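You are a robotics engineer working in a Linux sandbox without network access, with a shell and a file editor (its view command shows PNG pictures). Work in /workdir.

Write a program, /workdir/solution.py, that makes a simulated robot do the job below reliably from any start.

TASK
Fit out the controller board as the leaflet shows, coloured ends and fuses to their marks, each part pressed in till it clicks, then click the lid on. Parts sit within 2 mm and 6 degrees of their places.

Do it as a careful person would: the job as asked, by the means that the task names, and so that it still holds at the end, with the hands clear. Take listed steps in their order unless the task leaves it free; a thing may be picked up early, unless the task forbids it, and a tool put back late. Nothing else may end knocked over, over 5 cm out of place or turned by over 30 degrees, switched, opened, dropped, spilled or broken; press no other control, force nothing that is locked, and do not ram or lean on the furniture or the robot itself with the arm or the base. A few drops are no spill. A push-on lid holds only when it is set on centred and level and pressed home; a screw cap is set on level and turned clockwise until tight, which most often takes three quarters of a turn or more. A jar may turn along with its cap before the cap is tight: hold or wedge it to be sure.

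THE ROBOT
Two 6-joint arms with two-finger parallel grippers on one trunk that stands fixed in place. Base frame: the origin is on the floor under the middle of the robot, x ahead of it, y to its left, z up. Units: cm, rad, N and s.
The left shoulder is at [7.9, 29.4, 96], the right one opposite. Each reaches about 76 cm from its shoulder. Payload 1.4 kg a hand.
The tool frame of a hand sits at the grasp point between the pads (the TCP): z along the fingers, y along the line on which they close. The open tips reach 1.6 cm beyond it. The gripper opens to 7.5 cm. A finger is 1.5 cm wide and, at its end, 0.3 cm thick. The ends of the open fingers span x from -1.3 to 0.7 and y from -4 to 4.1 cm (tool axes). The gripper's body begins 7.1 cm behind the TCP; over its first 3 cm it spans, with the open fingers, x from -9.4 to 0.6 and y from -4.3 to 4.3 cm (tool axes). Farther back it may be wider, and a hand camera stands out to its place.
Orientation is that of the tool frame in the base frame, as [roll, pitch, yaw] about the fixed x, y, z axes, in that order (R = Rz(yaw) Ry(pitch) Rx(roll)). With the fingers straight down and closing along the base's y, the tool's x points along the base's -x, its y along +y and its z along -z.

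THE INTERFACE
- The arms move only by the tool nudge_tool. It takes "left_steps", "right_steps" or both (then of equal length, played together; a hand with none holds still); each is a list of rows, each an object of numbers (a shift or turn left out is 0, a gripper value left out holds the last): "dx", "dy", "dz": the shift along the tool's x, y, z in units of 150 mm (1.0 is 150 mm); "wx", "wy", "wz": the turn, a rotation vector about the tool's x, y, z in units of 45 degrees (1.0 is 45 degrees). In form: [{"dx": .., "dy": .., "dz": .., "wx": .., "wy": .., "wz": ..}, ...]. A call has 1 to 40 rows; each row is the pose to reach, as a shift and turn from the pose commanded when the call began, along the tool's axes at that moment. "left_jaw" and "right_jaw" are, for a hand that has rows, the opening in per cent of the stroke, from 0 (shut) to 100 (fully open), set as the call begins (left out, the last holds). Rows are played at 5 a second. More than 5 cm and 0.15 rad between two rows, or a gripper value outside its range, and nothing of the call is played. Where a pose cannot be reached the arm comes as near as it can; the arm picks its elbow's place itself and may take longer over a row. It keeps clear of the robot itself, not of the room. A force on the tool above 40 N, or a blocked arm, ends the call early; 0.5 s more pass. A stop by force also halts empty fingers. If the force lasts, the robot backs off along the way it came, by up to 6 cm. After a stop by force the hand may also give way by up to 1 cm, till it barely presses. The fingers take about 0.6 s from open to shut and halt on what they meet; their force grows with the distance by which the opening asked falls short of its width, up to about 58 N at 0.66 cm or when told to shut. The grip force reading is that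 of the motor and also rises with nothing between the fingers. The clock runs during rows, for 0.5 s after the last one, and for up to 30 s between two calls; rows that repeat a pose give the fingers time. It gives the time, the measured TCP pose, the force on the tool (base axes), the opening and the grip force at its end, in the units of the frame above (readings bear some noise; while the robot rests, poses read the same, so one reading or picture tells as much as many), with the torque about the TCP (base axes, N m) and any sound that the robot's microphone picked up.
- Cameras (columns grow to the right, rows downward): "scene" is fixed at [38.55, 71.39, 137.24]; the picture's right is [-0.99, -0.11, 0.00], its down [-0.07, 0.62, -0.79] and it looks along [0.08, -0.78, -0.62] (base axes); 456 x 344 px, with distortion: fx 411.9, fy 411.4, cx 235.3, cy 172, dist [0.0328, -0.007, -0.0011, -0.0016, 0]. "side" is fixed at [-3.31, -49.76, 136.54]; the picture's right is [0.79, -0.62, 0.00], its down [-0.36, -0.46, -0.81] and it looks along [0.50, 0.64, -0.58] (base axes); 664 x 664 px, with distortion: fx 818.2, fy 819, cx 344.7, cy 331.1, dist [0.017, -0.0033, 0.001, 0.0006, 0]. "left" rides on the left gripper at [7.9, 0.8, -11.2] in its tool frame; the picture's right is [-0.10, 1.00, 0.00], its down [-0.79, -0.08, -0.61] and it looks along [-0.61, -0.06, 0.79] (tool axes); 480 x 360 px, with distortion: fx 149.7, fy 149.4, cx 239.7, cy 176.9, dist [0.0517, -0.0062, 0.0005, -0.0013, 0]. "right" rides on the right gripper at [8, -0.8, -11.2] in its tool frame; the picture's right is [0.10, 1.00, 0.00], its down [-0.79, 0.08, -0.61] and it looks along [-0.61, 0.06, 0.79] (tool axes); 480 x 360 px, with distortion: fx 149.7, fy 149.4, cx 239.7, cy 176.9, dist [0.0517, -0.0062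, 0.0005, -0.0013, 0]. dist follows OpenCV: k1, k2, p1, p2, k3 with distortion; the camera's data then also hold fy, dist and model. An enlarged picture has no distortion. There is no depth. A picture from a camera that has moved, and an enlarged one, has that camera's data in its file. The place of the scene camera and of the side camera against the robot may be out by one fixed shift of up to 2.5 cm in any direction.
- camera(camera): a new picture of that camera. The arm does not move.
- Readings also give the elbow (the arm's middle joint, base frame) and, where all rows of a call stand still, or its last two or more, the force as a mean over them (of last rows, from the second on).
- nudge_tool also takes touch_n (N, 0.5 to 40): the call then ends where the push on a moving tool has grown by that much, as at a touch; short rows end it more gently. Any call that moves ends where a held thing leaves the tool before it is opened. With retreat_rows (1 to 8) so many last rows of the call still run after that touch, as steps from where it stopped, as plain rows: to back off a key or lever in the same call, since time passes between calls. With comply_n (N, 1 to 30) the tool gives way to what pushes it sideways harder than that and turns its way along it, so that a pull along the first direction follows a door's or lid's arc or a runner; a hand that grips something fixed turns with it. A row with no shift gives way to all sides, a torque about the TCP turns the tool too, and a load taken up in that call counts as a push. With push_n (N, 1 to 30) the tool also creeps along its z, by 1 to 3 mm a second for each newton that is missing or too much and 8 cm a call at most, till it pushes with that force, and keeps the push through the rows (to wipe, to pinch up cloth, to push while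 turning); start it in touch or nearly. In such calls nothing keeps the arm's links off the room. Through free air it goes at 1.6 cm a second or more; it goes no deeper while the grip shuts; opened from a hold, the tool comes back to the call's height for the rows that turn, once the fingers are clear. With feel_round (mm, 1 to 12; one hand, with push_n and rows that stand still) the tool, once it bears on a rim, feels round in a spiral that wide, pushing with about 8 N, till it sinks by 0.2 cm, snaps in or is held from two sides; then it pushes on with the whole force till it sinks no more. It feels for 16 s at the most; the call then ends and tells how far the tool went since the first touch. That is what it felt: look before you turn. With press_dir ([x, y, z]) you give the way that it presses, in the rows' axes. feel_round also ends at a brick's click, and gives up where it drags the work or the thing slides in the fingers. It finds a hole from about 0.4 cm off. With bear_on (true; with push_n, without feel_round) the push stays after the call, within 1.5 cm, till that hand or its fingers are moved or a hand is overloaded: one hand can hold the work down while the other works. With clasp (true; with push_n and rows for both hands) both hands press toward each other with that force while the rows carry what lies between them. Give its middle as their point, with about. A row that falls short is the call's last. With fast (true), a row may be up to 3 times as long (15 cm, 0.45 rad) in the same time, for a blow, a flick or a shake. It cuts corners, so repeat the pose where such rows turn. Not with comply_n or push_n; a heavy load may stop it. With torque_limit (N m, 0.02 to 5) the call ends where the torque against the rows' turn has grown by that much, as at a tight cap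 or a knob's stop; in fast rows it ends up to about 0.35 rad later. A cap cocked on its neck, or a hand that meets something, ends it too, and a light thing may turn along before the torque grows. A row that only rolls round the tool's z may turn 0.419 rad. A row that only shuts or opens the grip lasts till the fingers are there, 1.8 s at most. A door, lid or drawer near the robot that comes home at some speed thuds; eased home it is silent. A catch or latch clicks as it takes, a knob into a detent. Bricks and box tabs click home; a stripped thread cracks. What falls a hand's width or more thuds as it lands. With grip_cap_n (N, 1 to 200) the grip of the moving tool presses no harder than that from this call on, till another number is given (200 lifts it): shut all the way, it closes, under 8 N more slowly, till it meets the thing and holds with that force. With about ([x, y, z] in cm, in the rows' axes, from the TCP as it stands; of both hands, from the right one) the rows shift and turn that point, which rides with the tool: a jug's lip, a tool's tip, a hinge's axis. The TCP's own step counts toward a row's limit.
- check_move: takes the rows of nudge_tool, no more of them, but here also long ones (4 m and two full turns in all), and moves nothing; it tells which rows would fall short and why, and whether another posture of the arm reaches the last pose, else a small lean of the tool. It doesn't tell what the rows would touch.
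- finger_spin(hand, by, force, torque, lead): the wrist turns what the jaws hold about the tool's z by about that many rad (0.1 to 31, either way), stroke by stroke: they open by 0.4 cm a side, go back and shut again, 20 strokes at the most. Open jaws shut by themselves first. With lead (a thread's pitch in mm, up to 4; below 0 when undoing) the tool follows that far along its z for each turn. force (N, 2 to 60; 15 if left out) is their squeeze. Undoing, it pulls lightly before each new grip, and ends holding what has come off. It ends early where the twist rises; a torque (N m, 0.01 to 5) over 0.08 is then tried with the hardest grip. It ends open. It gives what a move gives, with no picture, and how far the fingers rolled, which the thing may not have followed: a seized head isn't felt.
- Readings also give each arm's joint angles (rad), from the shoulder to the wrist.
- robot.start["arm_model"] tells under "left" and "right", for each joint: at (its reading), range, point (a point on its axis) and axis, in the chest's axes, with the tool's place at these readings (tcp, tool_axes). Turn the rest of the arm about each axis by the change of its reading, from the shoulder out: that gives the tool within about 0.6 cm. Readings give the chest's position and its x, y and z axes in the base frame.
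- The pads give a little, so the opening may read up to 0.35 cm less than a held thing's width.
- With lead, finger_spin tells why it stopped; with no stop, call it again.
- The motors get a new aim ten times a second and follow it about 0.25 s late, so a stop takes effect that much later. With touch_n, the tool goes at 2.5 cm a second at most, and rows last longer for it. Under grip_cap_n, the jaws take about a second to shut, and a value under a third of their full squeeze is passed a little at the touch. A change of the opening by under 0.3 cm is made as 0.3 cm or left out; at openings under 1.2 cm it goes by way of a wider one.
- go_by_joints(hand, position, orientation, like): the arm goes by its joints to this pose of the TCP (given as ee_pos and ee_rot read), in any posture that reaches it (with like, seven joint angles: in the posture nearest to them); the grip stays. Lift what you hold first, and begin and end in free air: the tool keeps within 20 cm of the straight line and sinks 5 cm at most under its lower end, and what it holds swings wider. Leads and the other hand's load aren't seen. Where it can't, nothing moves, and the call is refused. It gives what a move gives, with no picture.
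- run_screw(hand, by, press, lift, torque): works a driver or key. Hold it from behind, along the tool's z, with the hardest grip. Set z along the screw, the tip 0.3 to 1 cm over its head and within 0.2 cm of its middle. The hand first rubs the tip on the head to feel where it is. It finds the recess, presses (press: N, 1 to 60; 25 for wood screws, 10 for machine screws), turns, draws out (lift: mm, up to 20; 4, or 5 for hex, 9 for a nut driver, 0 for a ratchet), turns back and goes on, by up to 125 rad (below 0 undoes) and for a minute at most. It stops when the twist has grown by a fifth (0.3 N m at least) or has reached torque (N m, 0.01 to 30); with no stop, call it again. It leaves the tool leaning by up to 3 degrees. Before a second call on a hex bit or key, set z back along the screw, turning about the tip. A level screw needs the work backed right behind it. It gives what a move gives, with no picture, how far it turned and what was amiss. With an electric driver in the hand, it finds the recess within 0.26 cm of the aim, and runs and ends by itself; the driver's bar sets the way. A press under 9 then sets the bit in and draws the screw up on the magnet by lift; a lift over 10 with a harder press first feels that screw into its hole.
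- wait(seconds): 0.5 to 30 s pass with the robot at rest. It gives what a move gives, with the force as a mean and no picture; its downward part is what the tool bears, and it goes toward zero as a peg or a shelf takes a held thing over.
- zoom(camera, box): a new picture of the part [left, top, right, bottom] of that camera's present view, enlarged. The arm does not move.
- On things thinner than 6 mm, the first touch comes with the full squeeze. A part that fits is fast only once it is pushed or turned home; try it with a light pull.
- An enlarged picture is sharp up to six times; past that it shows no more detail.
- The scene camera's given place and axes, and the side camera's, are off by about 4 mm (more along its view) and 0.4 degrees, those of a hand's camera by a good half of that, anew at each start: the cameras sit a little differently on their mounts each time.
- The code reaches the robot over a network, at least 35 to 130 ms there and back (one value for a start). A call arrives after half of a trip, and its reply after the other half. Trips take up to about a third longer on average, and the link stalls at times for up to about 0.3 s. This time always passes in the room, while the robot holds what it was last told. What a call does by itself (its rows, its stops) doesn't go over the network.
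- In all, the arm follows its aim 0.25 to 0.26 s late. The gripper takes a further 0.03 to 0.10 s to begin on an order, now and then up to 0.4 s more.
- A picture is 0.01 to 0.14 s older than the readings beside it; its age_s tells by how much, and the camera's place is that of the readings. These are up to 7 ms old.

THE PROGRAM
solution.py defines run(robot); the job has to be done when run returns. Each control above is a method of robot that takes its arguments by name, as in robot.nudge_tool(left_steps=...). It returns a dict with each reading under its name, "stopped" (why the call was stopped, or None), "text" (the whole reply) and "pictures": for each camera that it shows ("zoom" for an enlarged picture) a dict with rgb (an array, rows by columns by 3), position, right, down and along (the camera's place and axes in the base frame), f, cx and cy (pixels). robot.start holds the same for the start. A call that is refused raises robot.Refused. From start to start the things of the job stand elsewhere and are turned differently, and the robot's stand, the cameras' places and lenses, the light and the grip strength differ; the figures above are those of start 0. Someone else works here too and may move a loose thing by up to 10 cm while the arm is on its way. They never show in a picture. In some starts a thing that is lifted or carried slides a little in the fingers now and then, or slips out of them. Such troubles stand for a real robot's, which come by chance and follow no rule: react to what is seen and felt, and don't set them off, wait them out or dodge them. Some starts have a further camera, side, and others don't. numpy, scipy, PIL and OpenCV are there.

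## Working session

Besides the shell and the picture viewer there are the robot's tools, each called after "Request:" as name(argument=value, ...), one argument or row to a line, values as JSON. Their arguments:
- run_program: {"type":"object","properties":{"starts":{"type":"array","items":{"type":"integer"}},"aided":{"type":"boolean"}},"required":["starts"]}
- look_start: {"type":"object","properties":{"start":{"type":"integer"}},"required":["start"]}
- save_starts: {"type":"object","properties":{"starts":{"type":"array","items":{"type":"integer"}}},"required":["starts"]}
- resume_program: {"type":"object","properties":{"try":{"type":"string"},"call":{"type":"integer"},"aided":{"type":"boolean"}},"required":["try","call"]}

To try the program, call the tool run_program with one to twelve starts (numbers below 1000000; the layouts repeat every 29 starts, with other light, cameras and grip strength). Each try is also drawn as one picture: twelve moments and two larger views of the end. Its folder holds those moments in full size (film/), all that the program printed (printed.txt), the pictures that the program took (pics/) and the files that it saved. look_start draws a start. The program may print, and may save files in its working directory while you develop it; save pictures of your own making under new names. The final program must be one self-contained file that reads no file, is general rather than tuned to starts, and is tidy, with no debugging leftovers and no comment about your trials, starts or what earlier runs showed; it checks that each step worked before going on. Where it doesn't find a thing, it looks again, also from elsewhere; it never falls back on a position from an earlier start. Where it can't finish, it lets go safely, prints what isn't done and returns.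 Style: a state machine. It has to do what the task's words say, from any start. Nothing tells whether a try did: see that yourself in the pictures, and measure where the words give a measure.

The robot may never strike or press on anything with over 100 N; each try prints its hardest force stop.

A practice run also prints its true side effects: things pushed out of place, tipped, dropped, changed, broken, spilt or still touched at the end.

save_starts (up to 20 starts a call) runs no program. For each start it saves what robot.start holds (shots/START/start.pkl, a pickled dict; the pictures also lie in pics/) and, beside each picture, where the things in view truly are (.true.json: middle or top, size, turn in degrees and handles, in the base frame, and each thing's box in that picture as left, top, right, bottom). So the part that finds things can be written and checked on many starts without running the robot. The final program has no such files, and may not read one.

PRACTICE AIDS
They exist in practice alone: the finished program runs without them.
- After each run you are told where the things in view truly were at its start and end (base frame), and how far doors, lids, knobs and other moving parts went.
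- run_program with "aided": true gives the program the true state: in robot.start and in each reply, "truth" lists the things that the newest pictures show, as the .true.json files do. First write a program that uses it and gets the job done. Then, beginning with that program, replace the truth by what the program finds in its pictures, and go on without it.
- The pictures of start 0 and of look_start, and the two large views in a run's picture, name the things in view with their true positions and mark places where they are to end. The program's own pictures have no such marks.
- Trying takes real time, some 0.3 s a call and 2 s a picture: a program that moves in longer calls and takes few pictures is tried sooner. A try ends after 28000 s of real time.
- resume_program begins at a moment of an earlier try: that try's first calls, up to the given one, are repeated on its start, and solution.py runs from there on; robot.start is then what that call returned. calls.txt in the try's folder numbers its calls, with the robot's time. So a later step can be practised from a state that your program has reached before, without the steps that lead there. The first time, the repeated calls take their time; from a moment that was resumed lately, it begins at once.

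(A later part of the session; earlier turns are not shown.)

```bash
cd /workdir && cat src/f_arm.py src/g_plan.py
```

```text
# ----------------------------------------------------------------------------- arms

STROKE = 7.5
GRIP_FORCE = 40
PINCH = np.array([-0.05, 0.0, 0.85])
OFFSET_SPREAD = np.array([0.7, 1.0, 1.0, 4.0, 2.0, 2.0]) * DEG
PLAY_SPREAD = np.array([0.13, 0.15, 0.15, 0.3, 0.3, 0.3]) * DEG
FRICTION_LAG = np.array([0.05, 0.25, 0.1, 0.42, 0.42, 0.58]) * DEG
GIVE_PER_N_CM = np.array([0.14, 0.14, 0.14, 3.8, 4.0, 5.3]) * DEG / 100


class Interrupted(Exception):
    """A move was cut short."""


class Arm:
    """An arm with its gripper and camera.  Its pose is the belief of where the tool truly is."""

    def __init__(self, rig, side):
        self.rig, self.side, self.belief = rig, side, rig.belief
        self.chain = Chain(rig.robot.start, side)
        self.command, self.adrift = self.reading(), False
        self.angles = self.chain.joints(self.command)
        self.errors = np.zeros(15)
        self.span = self.belief.add(np.diag(np.r_[1.5, 0.7, 0.7, OFFSET_SPREAD, PLAY_SPREAD] ** 2), self.correct)
        self.lens = rig.robot.start["pictures"][side]
        self.camera = Frame(self.belief, inv(self.command) @ picture_pose(self.lens), doubt(0.3, 0.3), self)
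        self.correct(self.errors)

    def correct(self, step):
        """The errors are a shift of the whole arm, lasting joint offsets and passing ones."""
        self.errors = self.errors + step
        T, self.joint_rates = self.chain.forward(self.angles + self.errors[3:9] + self.errors[9:])
        self.pose = shift(*self.errors[:3]) @ T

    def rates(self):
        shifts = np.r_[self.pose[:3, :3].T, np.zeros((3, 3))]
        return self.belief.rates(self.span, np.c_[shifts, self.joint_rates, self.joint_rates])

    def read(self, name):
        return self.rig.readings[f"{self.side}_{name}"]

    def reading(self):
        return pose(Rotation.from_euler("xyz", self.read("ee_rot")).as_matrix(), self.read("ee_pos"))

    @property
    def opening(self):
        return self.read("grip_width")

    @property
    def push(self):
        """The upward force on the tool."""
        return self.rig.readings.get(f"{self.side}_mean force", self.read("wrist_force"))[2]

    def follow(self):
        """Take in a new reading; the passing errors are forgotten as the arm moves on."""
        angles = self.chain.joints(self.reading())
        travel = abs(angles - self.angles).max()
        keep = np.exp(-min(travel / 0.02, 0.12) - travel / 0.5)
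        self.angles = angles
        self.belief.fade(self.span, np.r_[np.ones(9), np.full(6, keep)],
                         np.diag(np.r_[np.full(3, 0.03 ** 2 * travel), PLAY_SPREAD ** 2 * 0.2 * travel,
                                       PLAY_SPREAD ** 2 * (1 - keep ** 2)]))
        self.correct(np.r_[np.zeros(9), (keep - 1) * self.errors[9:]])

    def slack(self, goals):
        return self.chain.slack(shift(*-self.errors[:3]) @ goals, self.errors[3:9])

    def angles_for(self, goal):
        return self.chain.joints(self.chain.bent(shift(*-self.errors[:3]) @ goal)) - self.errors[3:9] - self.errors[9:]

    def aim(self, goal):
        """The command that brings the tool to goal, with a lead against each joint's friction."""
        angles = self.angles_for(goal)
        return self.chain.forward(angles + FRICTION_LAG * np.tanh(3 * (angles - self.angles) / FRICTION_LAG))[0]

    def play(self, commands, opening=None, **options):
        units = np.r_[15.0, 15.0, 15.0, np.full(3, np.pi / 4)]
        rows = [dict(zip(("dx", "dy", "dz", "wx", "wy", "wz"), map(float, twist_of(inv(self.command) @ T) / units)))
                for T in commands]
        options[f"{self.side}_steps"] = rows
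        if opening is not None:
            options[f"{self.side}_jaw"] = float(np.clip(100 * opening / STROKE, 0, 100))
        reply = self.rig.take(self.rig.robot.nudge_tool(**options))
        self.command = commands[-1]
        if reply["stopped"]:
            self.command, self.adrift = self.reading(), True
            raise Interrupted(self)

    def way(self, start, end, pace):
        """Eased rows, of pace (cm) at most, straight for the pads and within the wrist's range."""
        first, last = self.chain.joints(start), self.chain.joints(end)
        gap = apply(end, PINCH) - apply(start, PINCH)
        knots = [start] + [self.chain.forward(first + u * (last - first))[0] for u in (0.25, 0.5, 0.75)] + [end]
        if abs(last - first).max() < 0.5:
            knots = [start, end]
        turn = max(norm(rotation_vector(inv(A) @ B)) for A, B in zip(knots, knots[1:])) * (len(knots) - 1)
        count = int(1.5 * max(norm(gap) / pace, turn / 0.14, abs(last - first).max() / 0.14)) + 1
        rows = []
        for u in np.arange(1, count + 1) / count:
            eased = u * u * (3 - 2 * u)
            knot = min(int(eased * (len(knots) - 1)), len(knots) - 2)
            turned = between(knots[knot], knots[knot + 1], eased * (len(knots) - 1) - knot)
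            rows.append(pose(turned[:3, :3], apply(start, PINCH) + eased * gap) @ shift(*-PINCH))
        return rows

    def glide(self, *commands, pace=2.5, hold=1, **options):
        """Command straight moves from one pose to the next."""
        commands = [self.chain.bent(T) for T in commands]
        rows = [self.chain.bent(row) for A, B in zip((self.command, *commands), commands) for row in self.way(A, B, pace)]
        rows += rows[-1:] * hold
        for i in range(0, len(rows), 40):
            self.play(rows[i:i + 40], **options)

    def move(self, goal, **options):
        self.glide(self.aim(goal), **options)

    def rise(self, height, **options):
        self.move(shift(z=height) @ self.pose, pace=1.0, **options)
        if self.adrift:
            self.settle()

    def settle(self):
        """Shake the joints free of friction, so that the reading tells the command that a stop has left."""
        angles = self.chain.joints(self.command)
        swings = np.r_[np.linspace(3, 0, 28) * np.tile((1, 1, -1, -1), 7), 0, 0]
        self.play([self.chain.forward(angles + swing * FRICTION_LAG)[0] for swing in swings])
        self.command, self.adrift = self.reading(), False

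    def touch_down(self, steps):
        """Go down step by step until something bears the tool."""
        free = self.push
        for step in steps:
            self.glide(shift(z=-step) @ self.command, pace=0.3, hold=3)
            if self.push > max(free, 0) + 2.5:
                break

    def grip(self, opening, rows=4):
        self.play([self.command] * rows, opening, grip_cap_n=GRIP_FORCE)

    def bear(self, goal, point, force):
        """Keep the tool at goal while the soft joints push it straight down through a point.

        A slight side force circles meanwhile, which frees a part that binds.
        """
        angles = self.angles_for(goal)
        levers = (adjoint(shift(*-point) @ self.pose) @ self.joint_rates)[:3]
        sways = (0.4 + 0.06 * force) * np.r_[np.linspace(1, 0.3, 12), 0, 0, 0] * np.exp(1j * np.pi / 3 * np.arange(15))
        rows = [self.chain.forward(angles + GIVE_PER_N_CM * ((sway.real, sway.imag, -force) @ levers))[0] for sway in sways]
        self.play(self.way(self.command, rows[-1], 0.6) + rows)

    def snap(self, points):
        """An enlarged picture from the hand's camera that takes in those points."""
        whole = np.array(self.lens["rgb"].shape[1::-1])
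        seen = apply(inv(self.camera.pose), points)
        rays = seen[:, :2] / np.maximum(seen[:, 2:], 1.0)
        squares = np.minimum((rays ** 2).sum(1, keepdims=True), 3.0)
        k1, k2 = self.lens.get("dist", (0, 0))[:2]
        pixels = rays * (1 + k1 * squares + k2 * squares ** 2) * self.lens["f"] + (self.lens["cx"], self.lens["cy"])
        size = np.rint(whole * np.clip((np.ptp(pixels, axis=0) / whole).max(), 1 / 6, 1))
        corner = np.clip(np.rint((pixels.min(0) + pixels.max(0) - size) / 2), 0, whole - size)
        box = [int(v) for v in (*corner, *(corner + size))]
        return View(self.rig.robot.zoom(camera=self.side, box=box)["pictures"]["zoom"], self.camera.pose)


class Rig:
    """The robot, its latest readings, and the belief about it and the things before it."""

    def __init__(self, robot):
        self.robot, self.readings = robot, robot.start
        self.belief = Belief()
        self.arms = [Arm(self, side) for side in ("left", "right")]
        self.things = []
        self.clicks = 0

    def other(self, arm):
        return self.arms[arm is self.arms[0]]

    def add(self, shape, kind=None):
        self.things.append(Thing(self.belief, shape, kind))
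        return self.things[-1]

    def known(self, *but):
        return [thing for thing in self.things if thing.parent and thing not in but]

    def take(self, reply):
        self.readings = reply
        self.clicks += any(sound in str(reply.get("heard")) for sound in ("snap", "click"))
        for arm in self.arms:
            arm.follow()
        return reply

    def bodies(self, arm, but=None):
        """All that an arm's camera may see, its own hand first, in that camera's axes."""
        eye = inv(arm.camera.pose)
        return ([(finger_shape(one.opening), eye @ one.pose) for one in (arm, self.other(arm))]
                + [(thing.shape, eye @ thing.pose) for thing in self.known(but)])

    def observe(self, arm, view, thing, least=0.45, jump=None, only_jump=False):
        """Fit a thing near where it is believed to be and, if it shows, update the belief.

        jump is the covariance of a move that it may have made; it counts if the picture speaks for it.
        """
        guess, rates = thing.seen_from(arm.camera)
        spread = self.belief.spread(rates)
        wide = spread if jump is None else spread + jump
        seen = measure(view, thing.shape, guess, wide, self.bodies(arm, thing), least)
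        if seen.found:
            if evidence(wide, seen.information, seen.pull) > evidence(spread, seen.information, seen.pull) + 3:
                thing.loosen(jump)
            elif only_jump:
                return seen
            self.belief.update(lambda: thing.seen_from(arm.camera), seen.information, seen.pull)
        return seen

    def observe_fingers(self, arm):
        """Learn from a picture of the fingers how the camera sits on the hand."""
        view = arm.snap(around(arm.pose[:3, 3], 5.5))
        rates = -adjoint(arm.camera.local) @ self.belief.rates(arm.camera.span)
        seen = measure(view, *self.bodies(arm)[0], self.belief.spread(rates), (), 0.55)
        if seen.found:
            self.belief.update(lambda: (inv(arm.camera.local), rates), seen.information, seen.pull)
        return seen


# ----------------------------------------------------------------------------- planning

DOWN = pose(np.diag([-1.0, 1.0, -1.0]))
PAD = 0.75
BARRED = 100.0
DETOUR = 2.5
LINE_OF_SIGHT = [(0.5 + 7.4 * u, 0, 1.8 - 13.0 * u, -1.3) for u in np.linspace(0.2, 0.7, 7)]
HAND_BALLS = np.array([(x, y, -7.6, 0.5) for x in (-8.9, -4.4, 0.1) for y in (-3.8, 0, 3.8)]
                      + [(8.8, 0, -12.2, 2.7), (-4.4, 0, -16.6, 5.0), (-4.4, 0, -24.0, 5.5)] + LINE_OF_SIGHT)
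FINGER_POINTS = np.array([(-0.8, 0.2, 1.6), (0.7, 0.2, 1.6), (-1.3, 0.5, 0.4), (0.7, 0.5, 0.4), (-2.5, 0.75, -1.3),
                          (-0.8, 0.75, -1.3), (0.8, 0.75, -1.3), (-4.0, 1.2, -2.6), (0.9, 1.2, -2.6), (-6.5, 2.0, -4.8)])


def hand(pinch, heading, lean):
    """The tool's pose with its pads at a point, its fingers leaning from straight down toward heading."""
    return shift(*pinch) @ spin(z=heading) @ spin(y=-lean) @ DOWN @ shift(*-PINCH)


class Grasp:
    """A way to hold a part: the tool's pose in the part's axes, and the width between the pads."""

    def __init__(self, heading, lean, middle, floor, width, cost):
        self.lean, self.width = lean, width
        self.tool = hand((0, middle, floor + PAD * (abs(np.sin(lean)) + np.cos(lean))), heading, lean)
        self.cost = cost + ((lean - 12 * DEG) / (22 * DEG)) ** 2


class Kind:
    """A sort of part.  Its holds, across x and across y, give the y of the pads' middle,
    the lowest that they may reach, the width there and a cost."""

    def __init__(self, name, shape, holds, mouth, seat, two_way=False, upright=None):
        self.name, self.shape, self.seat, self.depth = name, shape, seat, mouth - seat
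        self.stands, self.upright = not upright, upright or shape
        self.turns = [np.eye(4), spin(z=np.pi)] if two_way else [np.eye(4)]
        self.grasps = [Grasp(heading * DEG, lean * DEG, *holds[heading % 180 == 0])
                       for heading in (0, 90, 180, 270) for lean in range(-25, 51, 5)]
        (x0, y0), (x1, y1) = shape.low[:2], shape.high[:2]
        ends = [(x0, y0, 0), (x1, y0, 0), (x1, y1, 0), (x0, y1, 0)]
        self.rim = np.concatenate([np.linspace(a, b, int(norm(np.subtract(a, b)) / 1.5) + 1, endpoint=False)
                                   for a, b in zip(ends, ends[1:] + ends[:1])])


DRIVER = Kind("motor driver", driver_shape(), [(0.25, 1.3, 1.0, 0), (0, 0.9, 1.94, 1)], 1.75, 1.17)
FUSES = {paint: Kind(f"{paint} fuse", Shape(fuse_solids(paint), 3), [(0, 0.95, 1.8, 3), (0, 0.95, 0.43, 0)], 1.75, 1.17,
                     True, Shape(fuse_solids(paint) + holder_solids(), 4)) for paint in FUSE_SOCKETS}
TERMINAL = Kind("terminal block", terminal_shape(), [(-0.05, 1.15, 1.98, 0), (0, 1.15, 1.32, 0)], 1.9, 1.05)
RELAY = Kind("relay", relay_shape(), [(0, 1.1, 1.73, 0), (0, 1.1, 2.23, 0)], 1.78, 1.17, True)
RADIO = Kind("radio module", radio_shape(), [(0.15, 1.15, 1.69, 0), (0.4, 1.15, 2.3, 0.5)], 1.72, 1.14)
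LID = Kind("lid", lid_shape(), [(0, 4.65, 4.9, 0), (0, 4.65, 4.9, 0)], 1.55, 0.8, True)
LEAFLET = [[(DRIVER, socket) for socket in DRIVER_SOCKETS],
           [(FUSES[paint], socket) for paint, socket in FUSE_SOCKETS.items()],
           [(TERMINAL, socket) for socket in TERMINAL_SOCKETS],
           [(RELAY, RELAY_SOCKET), (RADIO, RADIO_SOCKET)],
           [(LID, (0.0, 0.0))]]


class Slot:
    """A place on the board, and the part that has clicked into it."""

    def __init__(self, kind, socket):
        self.kind, self.part = kind, None
        self.seats = [shift(*socket, kind.seat) @ turn for turn in kind.turns]


class Transfer:
    """One carry of a part to a goal in the axes of its ground: into a slot, or else onto the tray."""

    def __init__(self, cost, part, arm, grasp, ground, goal, slot=None):
        self.cost, self.part, self.arm, self.grasp = cost, part, arm, grasp
        self.ground, self.goal, self.slot = ground, goal, slot


def box_gap(points, thing):
    """How far points lie outside the box around a thing."""
    local = apply(inv(thing.pose), points)
    beyond = np.maximum(thing.shape.low - local, local - thing.shape.high)
    return norm(np.maximum(beyond, 0), axis=-1) + np.minimum(beyond.max(-1), 0)


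def shortfall(room, ample, least):
    """A cost that is 0 with ample room, grows as it shrinks, and bars less than the least."""
    part = np.maximum((ample - room) / (ample - least), 0)
    return 4 * part ** 2 + BARRED * (part > 1)


class Planner:
    """Weighs the arms' ways to hold and carry a part, for reach and for room around the hand."""

    def __init__(self, rig, board, tray):
        self.rig, self.board, self.tray = rig, board, tray

    def gaps(self, points, part):
        """The distance from points to the table and to all things on it but the part."""
        gaps = [box_gap(points, thing) for thing in self.rig.known(part, self.board, self.tray)]
        return np.min([points[..., 2] - self.tray.pose[2, 3] - TRAY_FLOOR + 0.1, *gaps], 0)

    def hand_room(self, tools, openings, part):
        """The room around the fingers and around the rest of the hand, which also keeps
        above whatever may stand to the left and right of the work."""
        fingers = FINGER_POINTS + np.broadcast_to(openings, len(tools))[:, None, None] * np.array([0, 0.5, 0])
        local = np.concatenate([fingers, fingers * (1, -1, 1), np.tile(HAND_BALLS[:, :3], (len(tools), 1, 1))], 1)
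        points = local @ tools[:, :3, :3].transpose(0, 2, 1) + tools[:, None, :3, 3]
        gaps, count = self.gaps(points, part), 2 * len(FINGER_POINTS)
        work = np.r_[self.board.corners(), self.tray.corners()]
        balls = points[:, count:]
        aside = np.maximum(work[:, 1].min() - balls[..., 1], balls[..., 1] - work[:, 1].max())
        outside = np.maximum(3.0 - aside, balls[..., 2] - work[:, 2].min() - 7.0)
        return gaps[:, :count].min(1), (np.minimum(gaps[:, count:], outside) - HAND_BALLS[:, 3]).min(1)

    def costs(self, part, places, grasps):
        """The cost of holding a part, per place, arm and grasp."""
        tools = np.array(places)[:, None] @ np.array([grasp.tool for grasp in grasps])
        slack = [np.minimum(arm.slack(tools), arm.slack(shift(z=4.0) @ tools) + 0.3) for arm in self.rig.arms]
        cost = shortfall(np.stack(slack, 1), 3.5, 1.0) + np.array([grasp.cost for grasp in grasps]) / 2
        place, grasp = np.nonzero((cost < BARRED).any(1))
        if len(place):
            openings = np.array([g.width + 1.0 for g in grasps])
            fingers, rest = self.hand_room(tools[place, grasp], openings[grasp], part)
            cost[place, :, grasp] += (shortfall(fingers, 0.4, 0.0) + shortfall(rest, 2.0, 0.3))[:, None]
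        return cost

    def picks(self, part):
        """The cost of taking a part, per arm and grasp; a held part leaves no choice."""
        grasps = part.kind.grasps
        if part.parent not in self.rig.arms:
            return self.costs(part, [part.pose], grasps)[0]
        costs = np.full((2, len(grasps)), BARRED)
        costs[self.rig.arms.index(part.parent), np.argmin([norm(rotation_vector(part.local @ g.tool)) for g in grasps])] = 0
        return costs

    def fits(self, slot):
        """The cost of filling a slot, per seat, arm and grasp; a low camera judges depth badly."""
        grazing = np.array([max(grasp.lean / DEG - 25, 0) / 8 for grasp in slot.kind.grasps])
        return self.costs(None, [self.board.pose @ seat for seat in slot.seats], slot.kind.grasps) + grazing ** 2

    def spots(self, part):
        """Poses on the tray where a part may be stood, and what their tightness costs."""
        half = self.tray.shape.high[:2] - 0.4
        step = 1.0 if part.kind is LID else 2.0
        spots = np.array([flat_pose(x, y, TRAY_FLOOR, yaw * DEG) for x in np.arange(-14, 14.1, step)
                          for y in np.arange(-11, 11.1, step) for yaw in range(0, 360 // len(part.kind.turns), 30)])
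        rims = part.kind.rim @ spots[:, :3, :3].transpose(0, 2, 1) + spots[:, None, :3, 3]
        room = (half - abs(rims[..., :2])).min((1, 2))
        for thing in self.rig.known(part, self.tray):
            room = np.minimum(room, box_gap(apply(self.tray.pose, rims + (0, 0, 0.3)), thing).min(1))
        cost = shortfall(room, 1.8, 0.6) / 2
        return spots[room > 0.6], cost[room > 0.6]

    def transfer(self, part, costs, ground, goals, slot=None):
        goal, arm, grasp = np.unravel_index(costs.argmin(), costs.shape)
        return Transfer(costs.min(), part, self.rig.arms[arm], part.kind.grasps[grasp], ground, goals[goal], slot)

    def plan(self, parts, slots):
        """The next carry toward filling the slots, far ones first, by way of the tray where that is easier."""
        options = []
        for (part, pick), (slot, fit) in itertools.product([(p, self.picks(p)) for p in parts], [(s, self.fits(s)) for s in slots]):
            if part.kind is slot.kind:
                direct = self.transfer(part, pick + fit, self.board, slot.seats, slot)
                at_best = min(direct.cost, pick.min() + fit.min() + DETOUR)
                options.append((at_best - pick.min() / 2 - (self.board.pose @ direct.goal)[0, 3], at_best, direct))
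        for _, at_best, best in sorted(options, key=lambda option: option[0]):
            if best.part.kind.stands and at_best < min(best.cost, BARRED):
                best = min(filter(None, (best, self.detour(best.part, best.slot))), key=lambda transfer: transfer.cost)
            if best.cost < BARRED:
                return best
        return None

    def detour(self, part, slot):
        """A carry to a spot on the tray; given a slot, to the one from which it is best filled."""
        spots, onward = self.spots(part)
        if not len(spots):
            return None
        stands = self.costs(part, self.tray.pose @ spots, part.kind.grasps)
        if slot:
            onward = onward + (stands + self.fits(slot).min(0)).min((1, 2)) + DETOUR
        best = self.transfer(part, self.picks(part) + stands + onward[:, None, None], self.tray, spots)
        return best if best.cost < BARRED else None
```

```bash
cd /workdir && cat src/h_scene.py src/c_vision.py src/e_belief.py
```

```text
# ----------------------------------------------------------------------------- scene

TABLE_BELOW_CHEST = 22.0
RESTING = doubt((0.4, 0.4, 0.02), (0.15, 0.15, 3))
VAGUE = doubt((1.5, 1.5, 0.02), (0.1, 0.1, 6))


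class Scene:
    """The things of the job, and how they are found in pictures."""

    def __init__(self, rig):
        self.rig = rig
        level = rig.robot.start["chest position"][2] - TABLE_BELOW_CHEST
        self.table = Frame(rig.belief, shift(z=level), doubt((0, 0, 1.5), 0))
        self.board, self.tray = rig.add(board_shape()), rig.add(tray_shape())
        self.parts = [rig.add(kind.shape, kind) for step in LEAFLET for kind, _ in step]
        self.lid = self.parts[-1]
        self.holders = {kind: rig.add(Shape(holder_solids())) for kind in FUSES.values()}

    @property
    def level(self):
        return self.table.pose[2, 3]

    def floor(self, point):
        """The height over the table of what a part would rest on there."""
        inside = (abs(apply(inv(self.tray.pose), point)[:2]) < self.tray.shape.high[:2]).all()
        return TRAY_FLOOR if inside or not self.tray.parent else 0.0

    def missing(self):
        return [part for part in self.parts[:-1] if not part.parent]

    def rest(self, thing, T, covariance):
        """Believe that a thing stands upright about there."""
        height = self.floor(T[:3, 3]) - thing.shape.low[2] if thing.kind else 0.0
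        thing.place(self.table, flat_pose(*T[:2, 3], height, yaw_of(T)), covariance)

    def seek_large(self, arm, view, thing, middle, half):
        """Where within the arms' reach a view may show the board, the tray or the lid."""
        patch = Patch(view, (*middle[:2], self.level + 1), half, half / 90, self.rig.bodies(arm)[:2])
        matches = patch.seek(thing.shape, [shift(z=self.level)], 15 * DEG, 4)
        return [match for match in matches if match.share > 0.2
                and min(norm(match.pose[:2, 3] - one.chain.base[:2]) for one in self.rig.arms) < 66]

    def confirm_large(self, arm, thing):
        """Find a thing anew in an enlarged picture around where it is thought to be."""
        view = arm.snap(thing.corners(4.0))
        for match in self.seek_large(arm, view, thing, thing.middle, 30)[:1]:
            self.rest(thing, match.pose, VAGUE)
            if self.rig.observe(arm, view, thing, 0.55).found:
                return self.rig.observe(arm, arm.snap(thing.corners(1.0)), thing, 0.55).found
        return False

    def candidates(self, arm, middle, half, kinds):
        """An enlarged picture around a point, and in it the best match for each unknown thing."""
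        middle = np.array([*middle[:2], self.level + 1.7])
        view = arm.snap(middle + half * np.array([(np.cos(a), np.sin(a), 0) for a in np.arange(8) * np.pi / 4]))
        patch = Patch(view, middle, half, 0.05 + half / 200, self.rig.bodies(arm))
        matches = [(match, kind) for kind in dict.fromkeys(kinds)
                   for match in patch.seek(kind.upright, [shift(z=self.level + TRAY_FLOOR)], 30 * DEG, 7)]
        taken, found = [part.middle for part in self.parts[:-1] if part.parent], []
        for match, kind in sorted(matches, key=lambda pair: -pair[0].area * pair[0].share):
            spot = apply(match.pose, (kind.upright.low + kind.upright.high) / 2)
            if match.share > 0.18 and all(norm(spot - other) > 1.8 for other in taken):
                taken.append(spot)
                found.append((match, kind, spot))
        return view, found

    def spot_parts(self, arm, middle):
        """Look for the missing parts around a point, and then closely at each likely spot."""
        for _, likely, spot in self.candidates(arm, middle, 12.0, [part.kind for part in self.missing()])[1]:
            if likely not in [part.kind for part in self.missing()]:
                continue
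            view, found = self.candidates(arm, spot, 4.0, [part.kind for part in self.parts[:-1]])
            for match, kind, centre in found:
                part = next((part for part in self.missing() if part.kind is kind), None)
                if part and match.share > 0.33 and norm(centre - spot) < 2:
                    part.shape = kind.upright
                    self.rest(part, match.pose, RESTING)
                    if not self.rig.observe(arm, view, part, 0.5).found:
                        part.parent = None

    def confirm_part(self, arm, view, part):
        """Measure a part in a close view, and make sure of which way round it is."""
        part.loosen(RESTING)
        if len(part.kind.turns) == 1:
            guess, rates = part.seen_from(arm.camera)
            middle = (part.shape.low + part.shape.high) / 2
            flip = shift(*middle) @ spin(z=np.pi) @ shift(*-middle)
            counts = [measure(view, part.shape, T, self.rig.belief.spread(rates), self.rig.bodies(arm, part), 0).count
                      for T in (guess, guess @ flip)]
            if counts[1] > counts[0]:
                part.place(self.table, part.local @ flip, RESTING)
        return self.rig.observe(arm, view, part).found


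# ----------------------------------------------------------------------------- vision

def tone(rgb):
    """Two hue coordinates that shade hardly changes, and the brightness, all logarithmic."""
    c = np.log(np.asarray(rgb, np.float32) + 14)
    r, g, b = c[..., 0], c[..., 1], c[..., 2]
    return np.stack([(r - g) * 0.707, (2 * b - r - g) * 0.408, c.max(-1)], -1)


PAINT_TONES = tone([PAINTS[name] for name in PAINT_NAMES])
MATT = np.isin(PAINT_NAMES, ("pink", "wood"))


def likeness(seen, paint):
    """How well tones suit a paint (index), 0 to 1, allowing for glare and shade."""
    want = PAINT_TONES[paint]
    hue = want[..., :2]
    strength = (hue ** 2).sum(-1)
    gain = np.clip((seen[..., :2] * hue).sum(-1) / (strength + 1e-4), np.where(MATT[paint], 0.9, 0.6), 1.7)
    off = ((seen[..., :2] - gain[..., None] * hue) ** 2).sum(-1) / (np.where(MATT[paint], 0.05, 0.13) ** 2 + 0.02 * strength)
    light = seen[..., 2] - want[..., 2]
    off = off + ((light - np.clip(light, -0.9, 0.55)) / 0.3) ** 2
    return np.exp(-0.5 * off)


class View:
    """An undistorted picture.  Its pose is the best belief of where the camera stood."""

    def __init__(self, picture, camera_pose):
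        self.rgb, self.pose = picture["rgb"].astype(np.float32), camera_pose
        self.f, self.centre = picture["f"], np.array([picture["cx"], picture["cy"]])
        self.size = np.array(self.rgb.shape[1::-1])

    def project(self, points):
        """Pixels of points given in the camera's axes."""
        return points[..., :2] / np.maximum(points[..., 2:], 0.05) * self.f + self.centre

    def sample(self, pixels):
        flat = pixels.reshape(len(pixels), -1, 2).astype(np.float32)
        out = cv2.remap(self.rgb, flat, None, cv2.INTER_LINEAR, borderMode=cv2.BORDER_REPLICATE)
        return out.reshape(*pixels.shape[:-1], 3)

    def inside(self, pixels, margin=0):
        return ((pixels >= margin) & (pixels <= self.size - 1 - margin)).all(-1)


def picture_pose(picture):
    u, _, vt = np.linalg.svd(np.c_[picture["right"], picture["down"], picture["along"]])
    return pose(u @ vt, picture["position"])


def cast(view, bodies, pixels):
    """What the pixels see of bodies, (shape, pose in the camera's axes): body, face and paint."""
    rays = np.c_[(pixels - view.centre) / view.f, np.ones(len(pixels))]
    nearest = np.zeros(len(pixels))
    body, face = np.full((2, len(pixels)), -1)
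    paint = np.full(len(pixels), UNKNOWN)
    u, v = pixels.T
    for number, (shape, T) in enumerate(bodies):
        corners = apply(T, shape.corners)
        outline = view.project(corners)
        low, high = outline.min(1), outline.max(1)
        normals = shape.normals @ T[:3, :3].T
        offsets = shape.offsets + normals @ T[:3, 3]
        shown = (high > pixels.min(0)).all(1) & (low < pixels.max(0)).all(1)
        shown &= (corners[..., 2].max(1) > 0) & (offsets < 0).any(1)
        for s in np.flatnonzero(shown):
            at = np.flatnonzero((u >= low[s, 0]) & (u <= high[s, 0]) & (v >= low[s, 1]) & (v <= high[s, 1]))
            if not len(at):
                continue
            closeness = rays[at] @ (normals[s] / (offsets[s, :, None] + 1e-12)).T
            front = np.flatnonzero(offsets[s] < 0)
            enter = closeness[:, front].min(1)
            hit = (enter >= closeness[:, offsets[s] >= 0].max(1, initial=0)) & (enter > nearest[at])
            at, side = at[hit], front[closeness[hit][:, front].argmin(1)]
            nearest[at], body[at], face[at], paint[at] = enter[hit], number, 6 * s + side, shape.paints[s]
    return body, face, paint


class Edges:
    """Points on those edges of a shape that a view should show."""

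    def __init__(self, view, shape, T, others=(), spacing=5.0):
        corners = apply(T, shape.corners)
        facing = shape.offsets + (shape.normals @ T[:3, :3].T) @ T[:3, 3] < 0
        ends = corners[:, EDGE_CORNERS]
        pixels = view.project(ends)
        length = norm(pixels[:, :, 1] - pixels[:, :, 0], axis=-1)
        usable = facing[:, EDGE_FACES].any(-1) & shape.tracked & (ends[..., 2].min(-1) > 1) & (length > 5)
        solid, edge = np.nonzero(usable)
        counts = np.clip(length[usable] / spacing, 1, 40).astype(int)
        part = np.concatenate([(np.arange(n) + 0.7) / (n + 0.4) for n in counts] + [[]])
        solid, edge = np.repeat(solid, counts), np.repeat(edge, counts)
        along = (pixels[solid, edge, 1] - pixels[solid, edge, 0]) / length[solid, edge, None]
        across = along[:, ::-1] * (1, -1)
        points = shape.edge_points(solid, edge, part)
        at = view.project(apply(T, points))
        keep = np.flatnonzero(view.inside(at, 4))
        paint = np.zeros((0, 4), int)
        if len(keep):
            probes = at[keep, None] + across[keep, None] * np.array([-shape.finest, -0.4, 0.4, shape.finest])[:, None]
            body, face, paint = (a.reshape(-1, 4) for a in cast(view, [(shape, T), *others], probes.reshape(-1, 2)))
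            look = paint * 6 + face % 6
            own = ((body == 0) & (face // 6 == solid[keep, None]))[:, 1:3].any(1)
            good = own & (paint[:, 0] == paint[:, 1]) & (paint[:, 2] == paint[:, 3])
            crease = (look[:, 0] == look[:, 1]) & (look[:, 2] == look[:, 3]) & (look[:, 1] != look[:, 2])
            good &= (paint[:, 1] != paint[:, 2]) | (crease & shape.creased[solid[keep]])
            good &= ~np.isin(paint, DARK).all(1)
            keep, paint = keep[good], paint[good]
        self.solid, self.edge, self.part = solid[keep], edge[keep], part[keep]
        self.points = shape.edge_points(self.solid, self.edge, self.part, inv(T)[:3, 3])
        self.at, self.along, self.across = view.project(apply(T, self.points)), along[keep], across[keep]
        self.paints = paint[:, 1:3]

    def search(self, view, reach):
        """Colour steps within reach (px) across each point: their offsets and how well they suit."""
        steps = np.arange(-reach - 4, reach + 5)
        grid = (self.at[:, None, None] + self.across[:, None, None] * steps[:, None, None]
                + self.along[:, None, None] * np.array([-1.5, -0.5, 0.5, 1.5])[:, None])
        strip = view.sample(grid).mean(2)
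        strip = (strip[:, :-2] + 2 * strip[:, 1:-1] + strip[:, 2:]) / 4
        slope = norm(strip[:, 3:-1] - strip[:, 1:-3], axis=-1)
        before, here, after = slope[:, :-2], slope[:, 1:-1], slope[:, 2:]
        peak = (here > before) & (here >= after)
        offsets = steps[4:-4] + np.where(peak, 0.5 * (before - after) / (before - 2 * here + after - 1e-6), 0)
        one, two = tone(strip[:, 1:-5]), tone(strip[:, 5:-1])
        first, second = self.paints[:, :1], self.paints[:, 1:]
        suits = (np.where(first == UNKNOWN, 1 - 0.9 * likeness(one, second), likeness(one, first))
                 * np.where(second == UNKNOWN, 1 - 0.9 * likeness(two, first), likeness(two, second)))
        change = (two - one) * (1, 1, 0.6)
        contrast = norm(change, axis=-1) + 1e-6
        wanted = (PAINT_TONES[second] - PAINT_TONES[first]) * (1, 1, 0.6)
        sense = (change * wanted).sum(-1) / (contrast * (norm(wanted, axis=-1) + 1e-6))
        known = (first != second) & (first != UNKNOWN) & (second != UNKNOWN)
        suits = np.where(known, np.clip(sense, 0, 1) ** 2 * (0.15 + 0.85 * np.sqrt(suits)), 0.7 * suits)
        return offsets, peak * suits * contrast ** 2 / (contrast ** 2 + 0.15 ** 2) * here ** 2 / (here ** 2 + 6.0 ** 2)

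    def offsets_at(self, view, T):
        """How far across its edge each point has moved at pose T, and the rates of that per twist."""
        seen = apply(T, self.points)
        moved = ((view.project(seen) - self.at) * self.across).sum(1)
        rate = np.c_[self.across, -(self.across * seen[:, :2]).sum(1) / seen[:, 2]] * view.f / seen[:, 2:]
        rate = rate @ T[:3, :3]
        return moved, np.c_[rate, np.cross(self.points, rate)]


class Fit:
    """A shape's pose in a camera's axes, its information matrix, and the share of edges found."""

    def __init__(self, T, information=np.zeros((6, 6)), share=0.0, count=0):
        self.T, self.information, self.share, self.count = T, information, share, count
        self.pull, self.found = np.zeros(6), False


def slide(view, shape, T, others, reach, spacing):
    """Move a shape across the picture, by up to reach (px), to where most of its edges show."""
    edges = Edges(view, shape, T, others, spacing)
    if len(edges.at) < 8:
        return T
    blur = 1.0 + reach / 25
    span = int(reach * 1.42) + 2
    merit = cv2.GaussianBlur(edges.search(view, span)[1].astype(np.float32), (0, 1), blur)
    line = np.arange(-reach, reach + 0.1, blur)
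    moves = np.stack(np.meshgrid(line, line), -1).reshape(-1, 2)
    total = np.take_along_axis(merit, np.rint(edges.across @ moves.T).astype(int) + span, 1).sum(0)
    best = moves[np.argmax(total * (1 - 0.1 * (moves ** 2).sum(1) / reach ** 2))]
    depth = np.median(apply(T, edges.points)[:, 2])
    return shift(*(best * depth / view.f)) @ T


def fit(view, shape, guess, prior, others=(), reach=0.0, bands=(7.0, 3.0, 1.2), start=None):
    """Fit a shape to a view from a guess that has the information matrix prior.

    It is first sought within reach (cm); its edges are then drawn to the picture's within
    ever narrower bands (px).  others are bodies that hide it or lie behind it.
    """
    T = guess if start is None else start
    if reach:
        T = slide(view, shape, T, others, min(reach * view.f / norm(T[:3, 3]), 110), 1.5 * shape.spacing)
    for band in bands:
        edges = Edges(view, shape, T, others, shape.spacing)
        if len(edges.at) < 8:
            return Fit(guess)
        offsets, merit = edges.search(view, int(2.5 * band) + 1)
        for width in band * np.array([1, 1, 0.8, 0.65, 0.5, 0.5]):
            moved, rates = edges.offsets_at(view, T)
            gaps = offsets - moved[:, None]
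            pull = merit * np.exp(-0.5 * (gaps / width) ** 2)
            total = pull.sum(1)
            gap = (pull * gaps).sum(1) / (total + 1e-9)
            trust = total / (total + 0.15) / (width ** 2 + 0.5)
            information = rates.T @ (rates * trust[:, None])
            step = np.linalg.solve(information + prior, rates.T @ (trust * gap) - prior @ twist_of(inv(guess) @ T))
            T = T @ twisted(step)
    found = (merit * (abs(gaps) < 1.3)).max(1) > 0.12
    return Fit(T, information, found.mean(), found.sum())


def measure(view, shape, guess, spread, others, least):
    """Fit a shape from a guess with that spread.  It is found if the least share of its edges shows;
    its information then allows for the errors of the shape, which tell most along the line of sight."""
    prior = inv(spread + doubt(0.03, 0.1))
    reach = 0.25 + 2.5 * np.sqrt(np.linalg.eigvalsh(spread[:3, :3])[-1])
    best = fit(view, shape, guess, prior, others, reach, (7, 4, 2, 1.2))
    if best.share < 0.75:
        rivals = [fit(view, shape, guess, prior, others, 0, bands) for bands in ((10, 6, 3, 2, 1.2), (3, 2, 1.2))]
        best = max(best, *rivals, key=lambda f: f.count * f.share)
    best.found = best.share >= least and best.count >= 14
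    ray = best.T[:3, :3].T @ best.T[:3, 3]
    blur = 0.6 * norm(ray) / (view.f * min(2 * np.sqrt(np.prod((shape.high - shape.low)[:2])), 6.0))
    floor = doubt(0.008, 0.1)
    floor[:3, :3] += np.outer(ray, ray) * blur ** 2
    temper = inv(np.eye(6) + best.information @ floor)
    best.pull = temper @ (best.information + prior) @ twist_of(inv(guess) @ best.T)
    best.information = temper @ best.information
    return best


# ----------------------------------------------------------------------------- belief

class Belief:
    """One Kalman filter over the arms' calibration and the poses of all things."""

    def __init__(self):
        self.covariance = np.zeros((0, 0))
        self.blocks = []

    def add(self, covariance, correct):
        """A new block of unknowns; correct is called with each change of their estimate."""
        span = slice(len(self.covariance), len(self.covariance) + len(covariance))
        self.covariance = np.pad(self.covariance, (0, len(covariance)))
        self.covariance[span, span] = covariance
        self.blocks.append((span, correct))
        return span

    def fade(self, span, keep, added):
        """Keep only that share of what is known of each unknown, and add new doubt."""
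        keep = np.broadcast_to(keep, len(added))
        self.covariance[span] *= keep[:, None]
        self.covariance[:, span] *= keep
        self.covariance[span, span] += added

    def rates(self, span, rates=np.eye(6)):
        full = np.zeros((len(rates), len(self.covariance)))
        full[:, span] = rates
        return full

    def spread(self, rates):
        return rates @ self.covariance @ rates.T

    def update(self, predict, information, pull):
        """Take in a measured pose, given as its information matrix and that times its surprise.

        predict gives that pose as it is believed to be, and its rates.
        """
        guess, done = predict()[0], np.zeros(len(self.covariance))
        for _ in range(3):
            T, rates = predict()
            cross = self.covariance @ rates.T
            gain = cross @ inv(np.eye(6) + information @ rates @ cross)
            step = gain @ (pull + information @ (rates @ done - twist_of(inv(guess) @ T))) - done
            done += step
            for span, correct in self.blocks:
                correct(step[span])
        self.covariance -= gain @ information @ cross.T
        self.covariance = (self.covariance + self.covariance.T) / 2


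def evidence(spread, information, pull):
    """The log likelihood of a measurement, up to a constant, of a pose that has that spread."""
    blend = np.eye(len(pull)) + information @ spread
    return 0.5 * (pull @ spread @ np.linalg.solve(blend, pull) - np.linalg.slogdet(blend)[1])


class Frame:
    """An uncertain pose, in the room or relative to a parent such as a hand."""

    def __init__(self, belief, local, covariance, parent=None):
        self.belief, self.local, self.parent = belief, local, parent
        self.span = belief.add(covariance, self.correct)

    def correct(self, step):
        self.local = self.local @ twisted(step)

    @property
    def pose(self):
        return self.local if self.parent is None else self.parent.pose @ self.local

    def rates(self):
        """The twist of this frame per unknown of the belief."""
        own = self.belief.rates(self.span)
        return own if self.parent is None else own + adjoint(inv(self.local)) @ self.parent.rates()

    def seen_from(self, other):
        T = inv(other.pose) @ self.pose
        return T, self.rates() - adjoint(inv(T)) @ other.rates()

    def place(self, parent, local, covariance):
        self.parent, self.local = parent, local
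        self.belief.fade(self.span, 0.0, covariance)

    def loosen(self, covariance):
        self.belief.fade(self.span, 1.0, covariance)


class Thing(Frame):
    """A frame with a shape.  It has no parent while its whereabouts are unknown."""

    def __init__(self, belief, shape, kind=None):
        super().__init__(belief, np.eye(4), doubt(1, 1))
        self.shape, self.kind = shape, kind

    @property
    def middle(self):
        return apply(self.pose, (self.shape.low + self.shape.high) / 2)

    def corners(self, margin=0.0):
        size = self.shape.high - self.shape.low
        return apply(self.pose, self.shape.low + size / 2 + CORNER_SIGNS * (size / 2 + margin))
```

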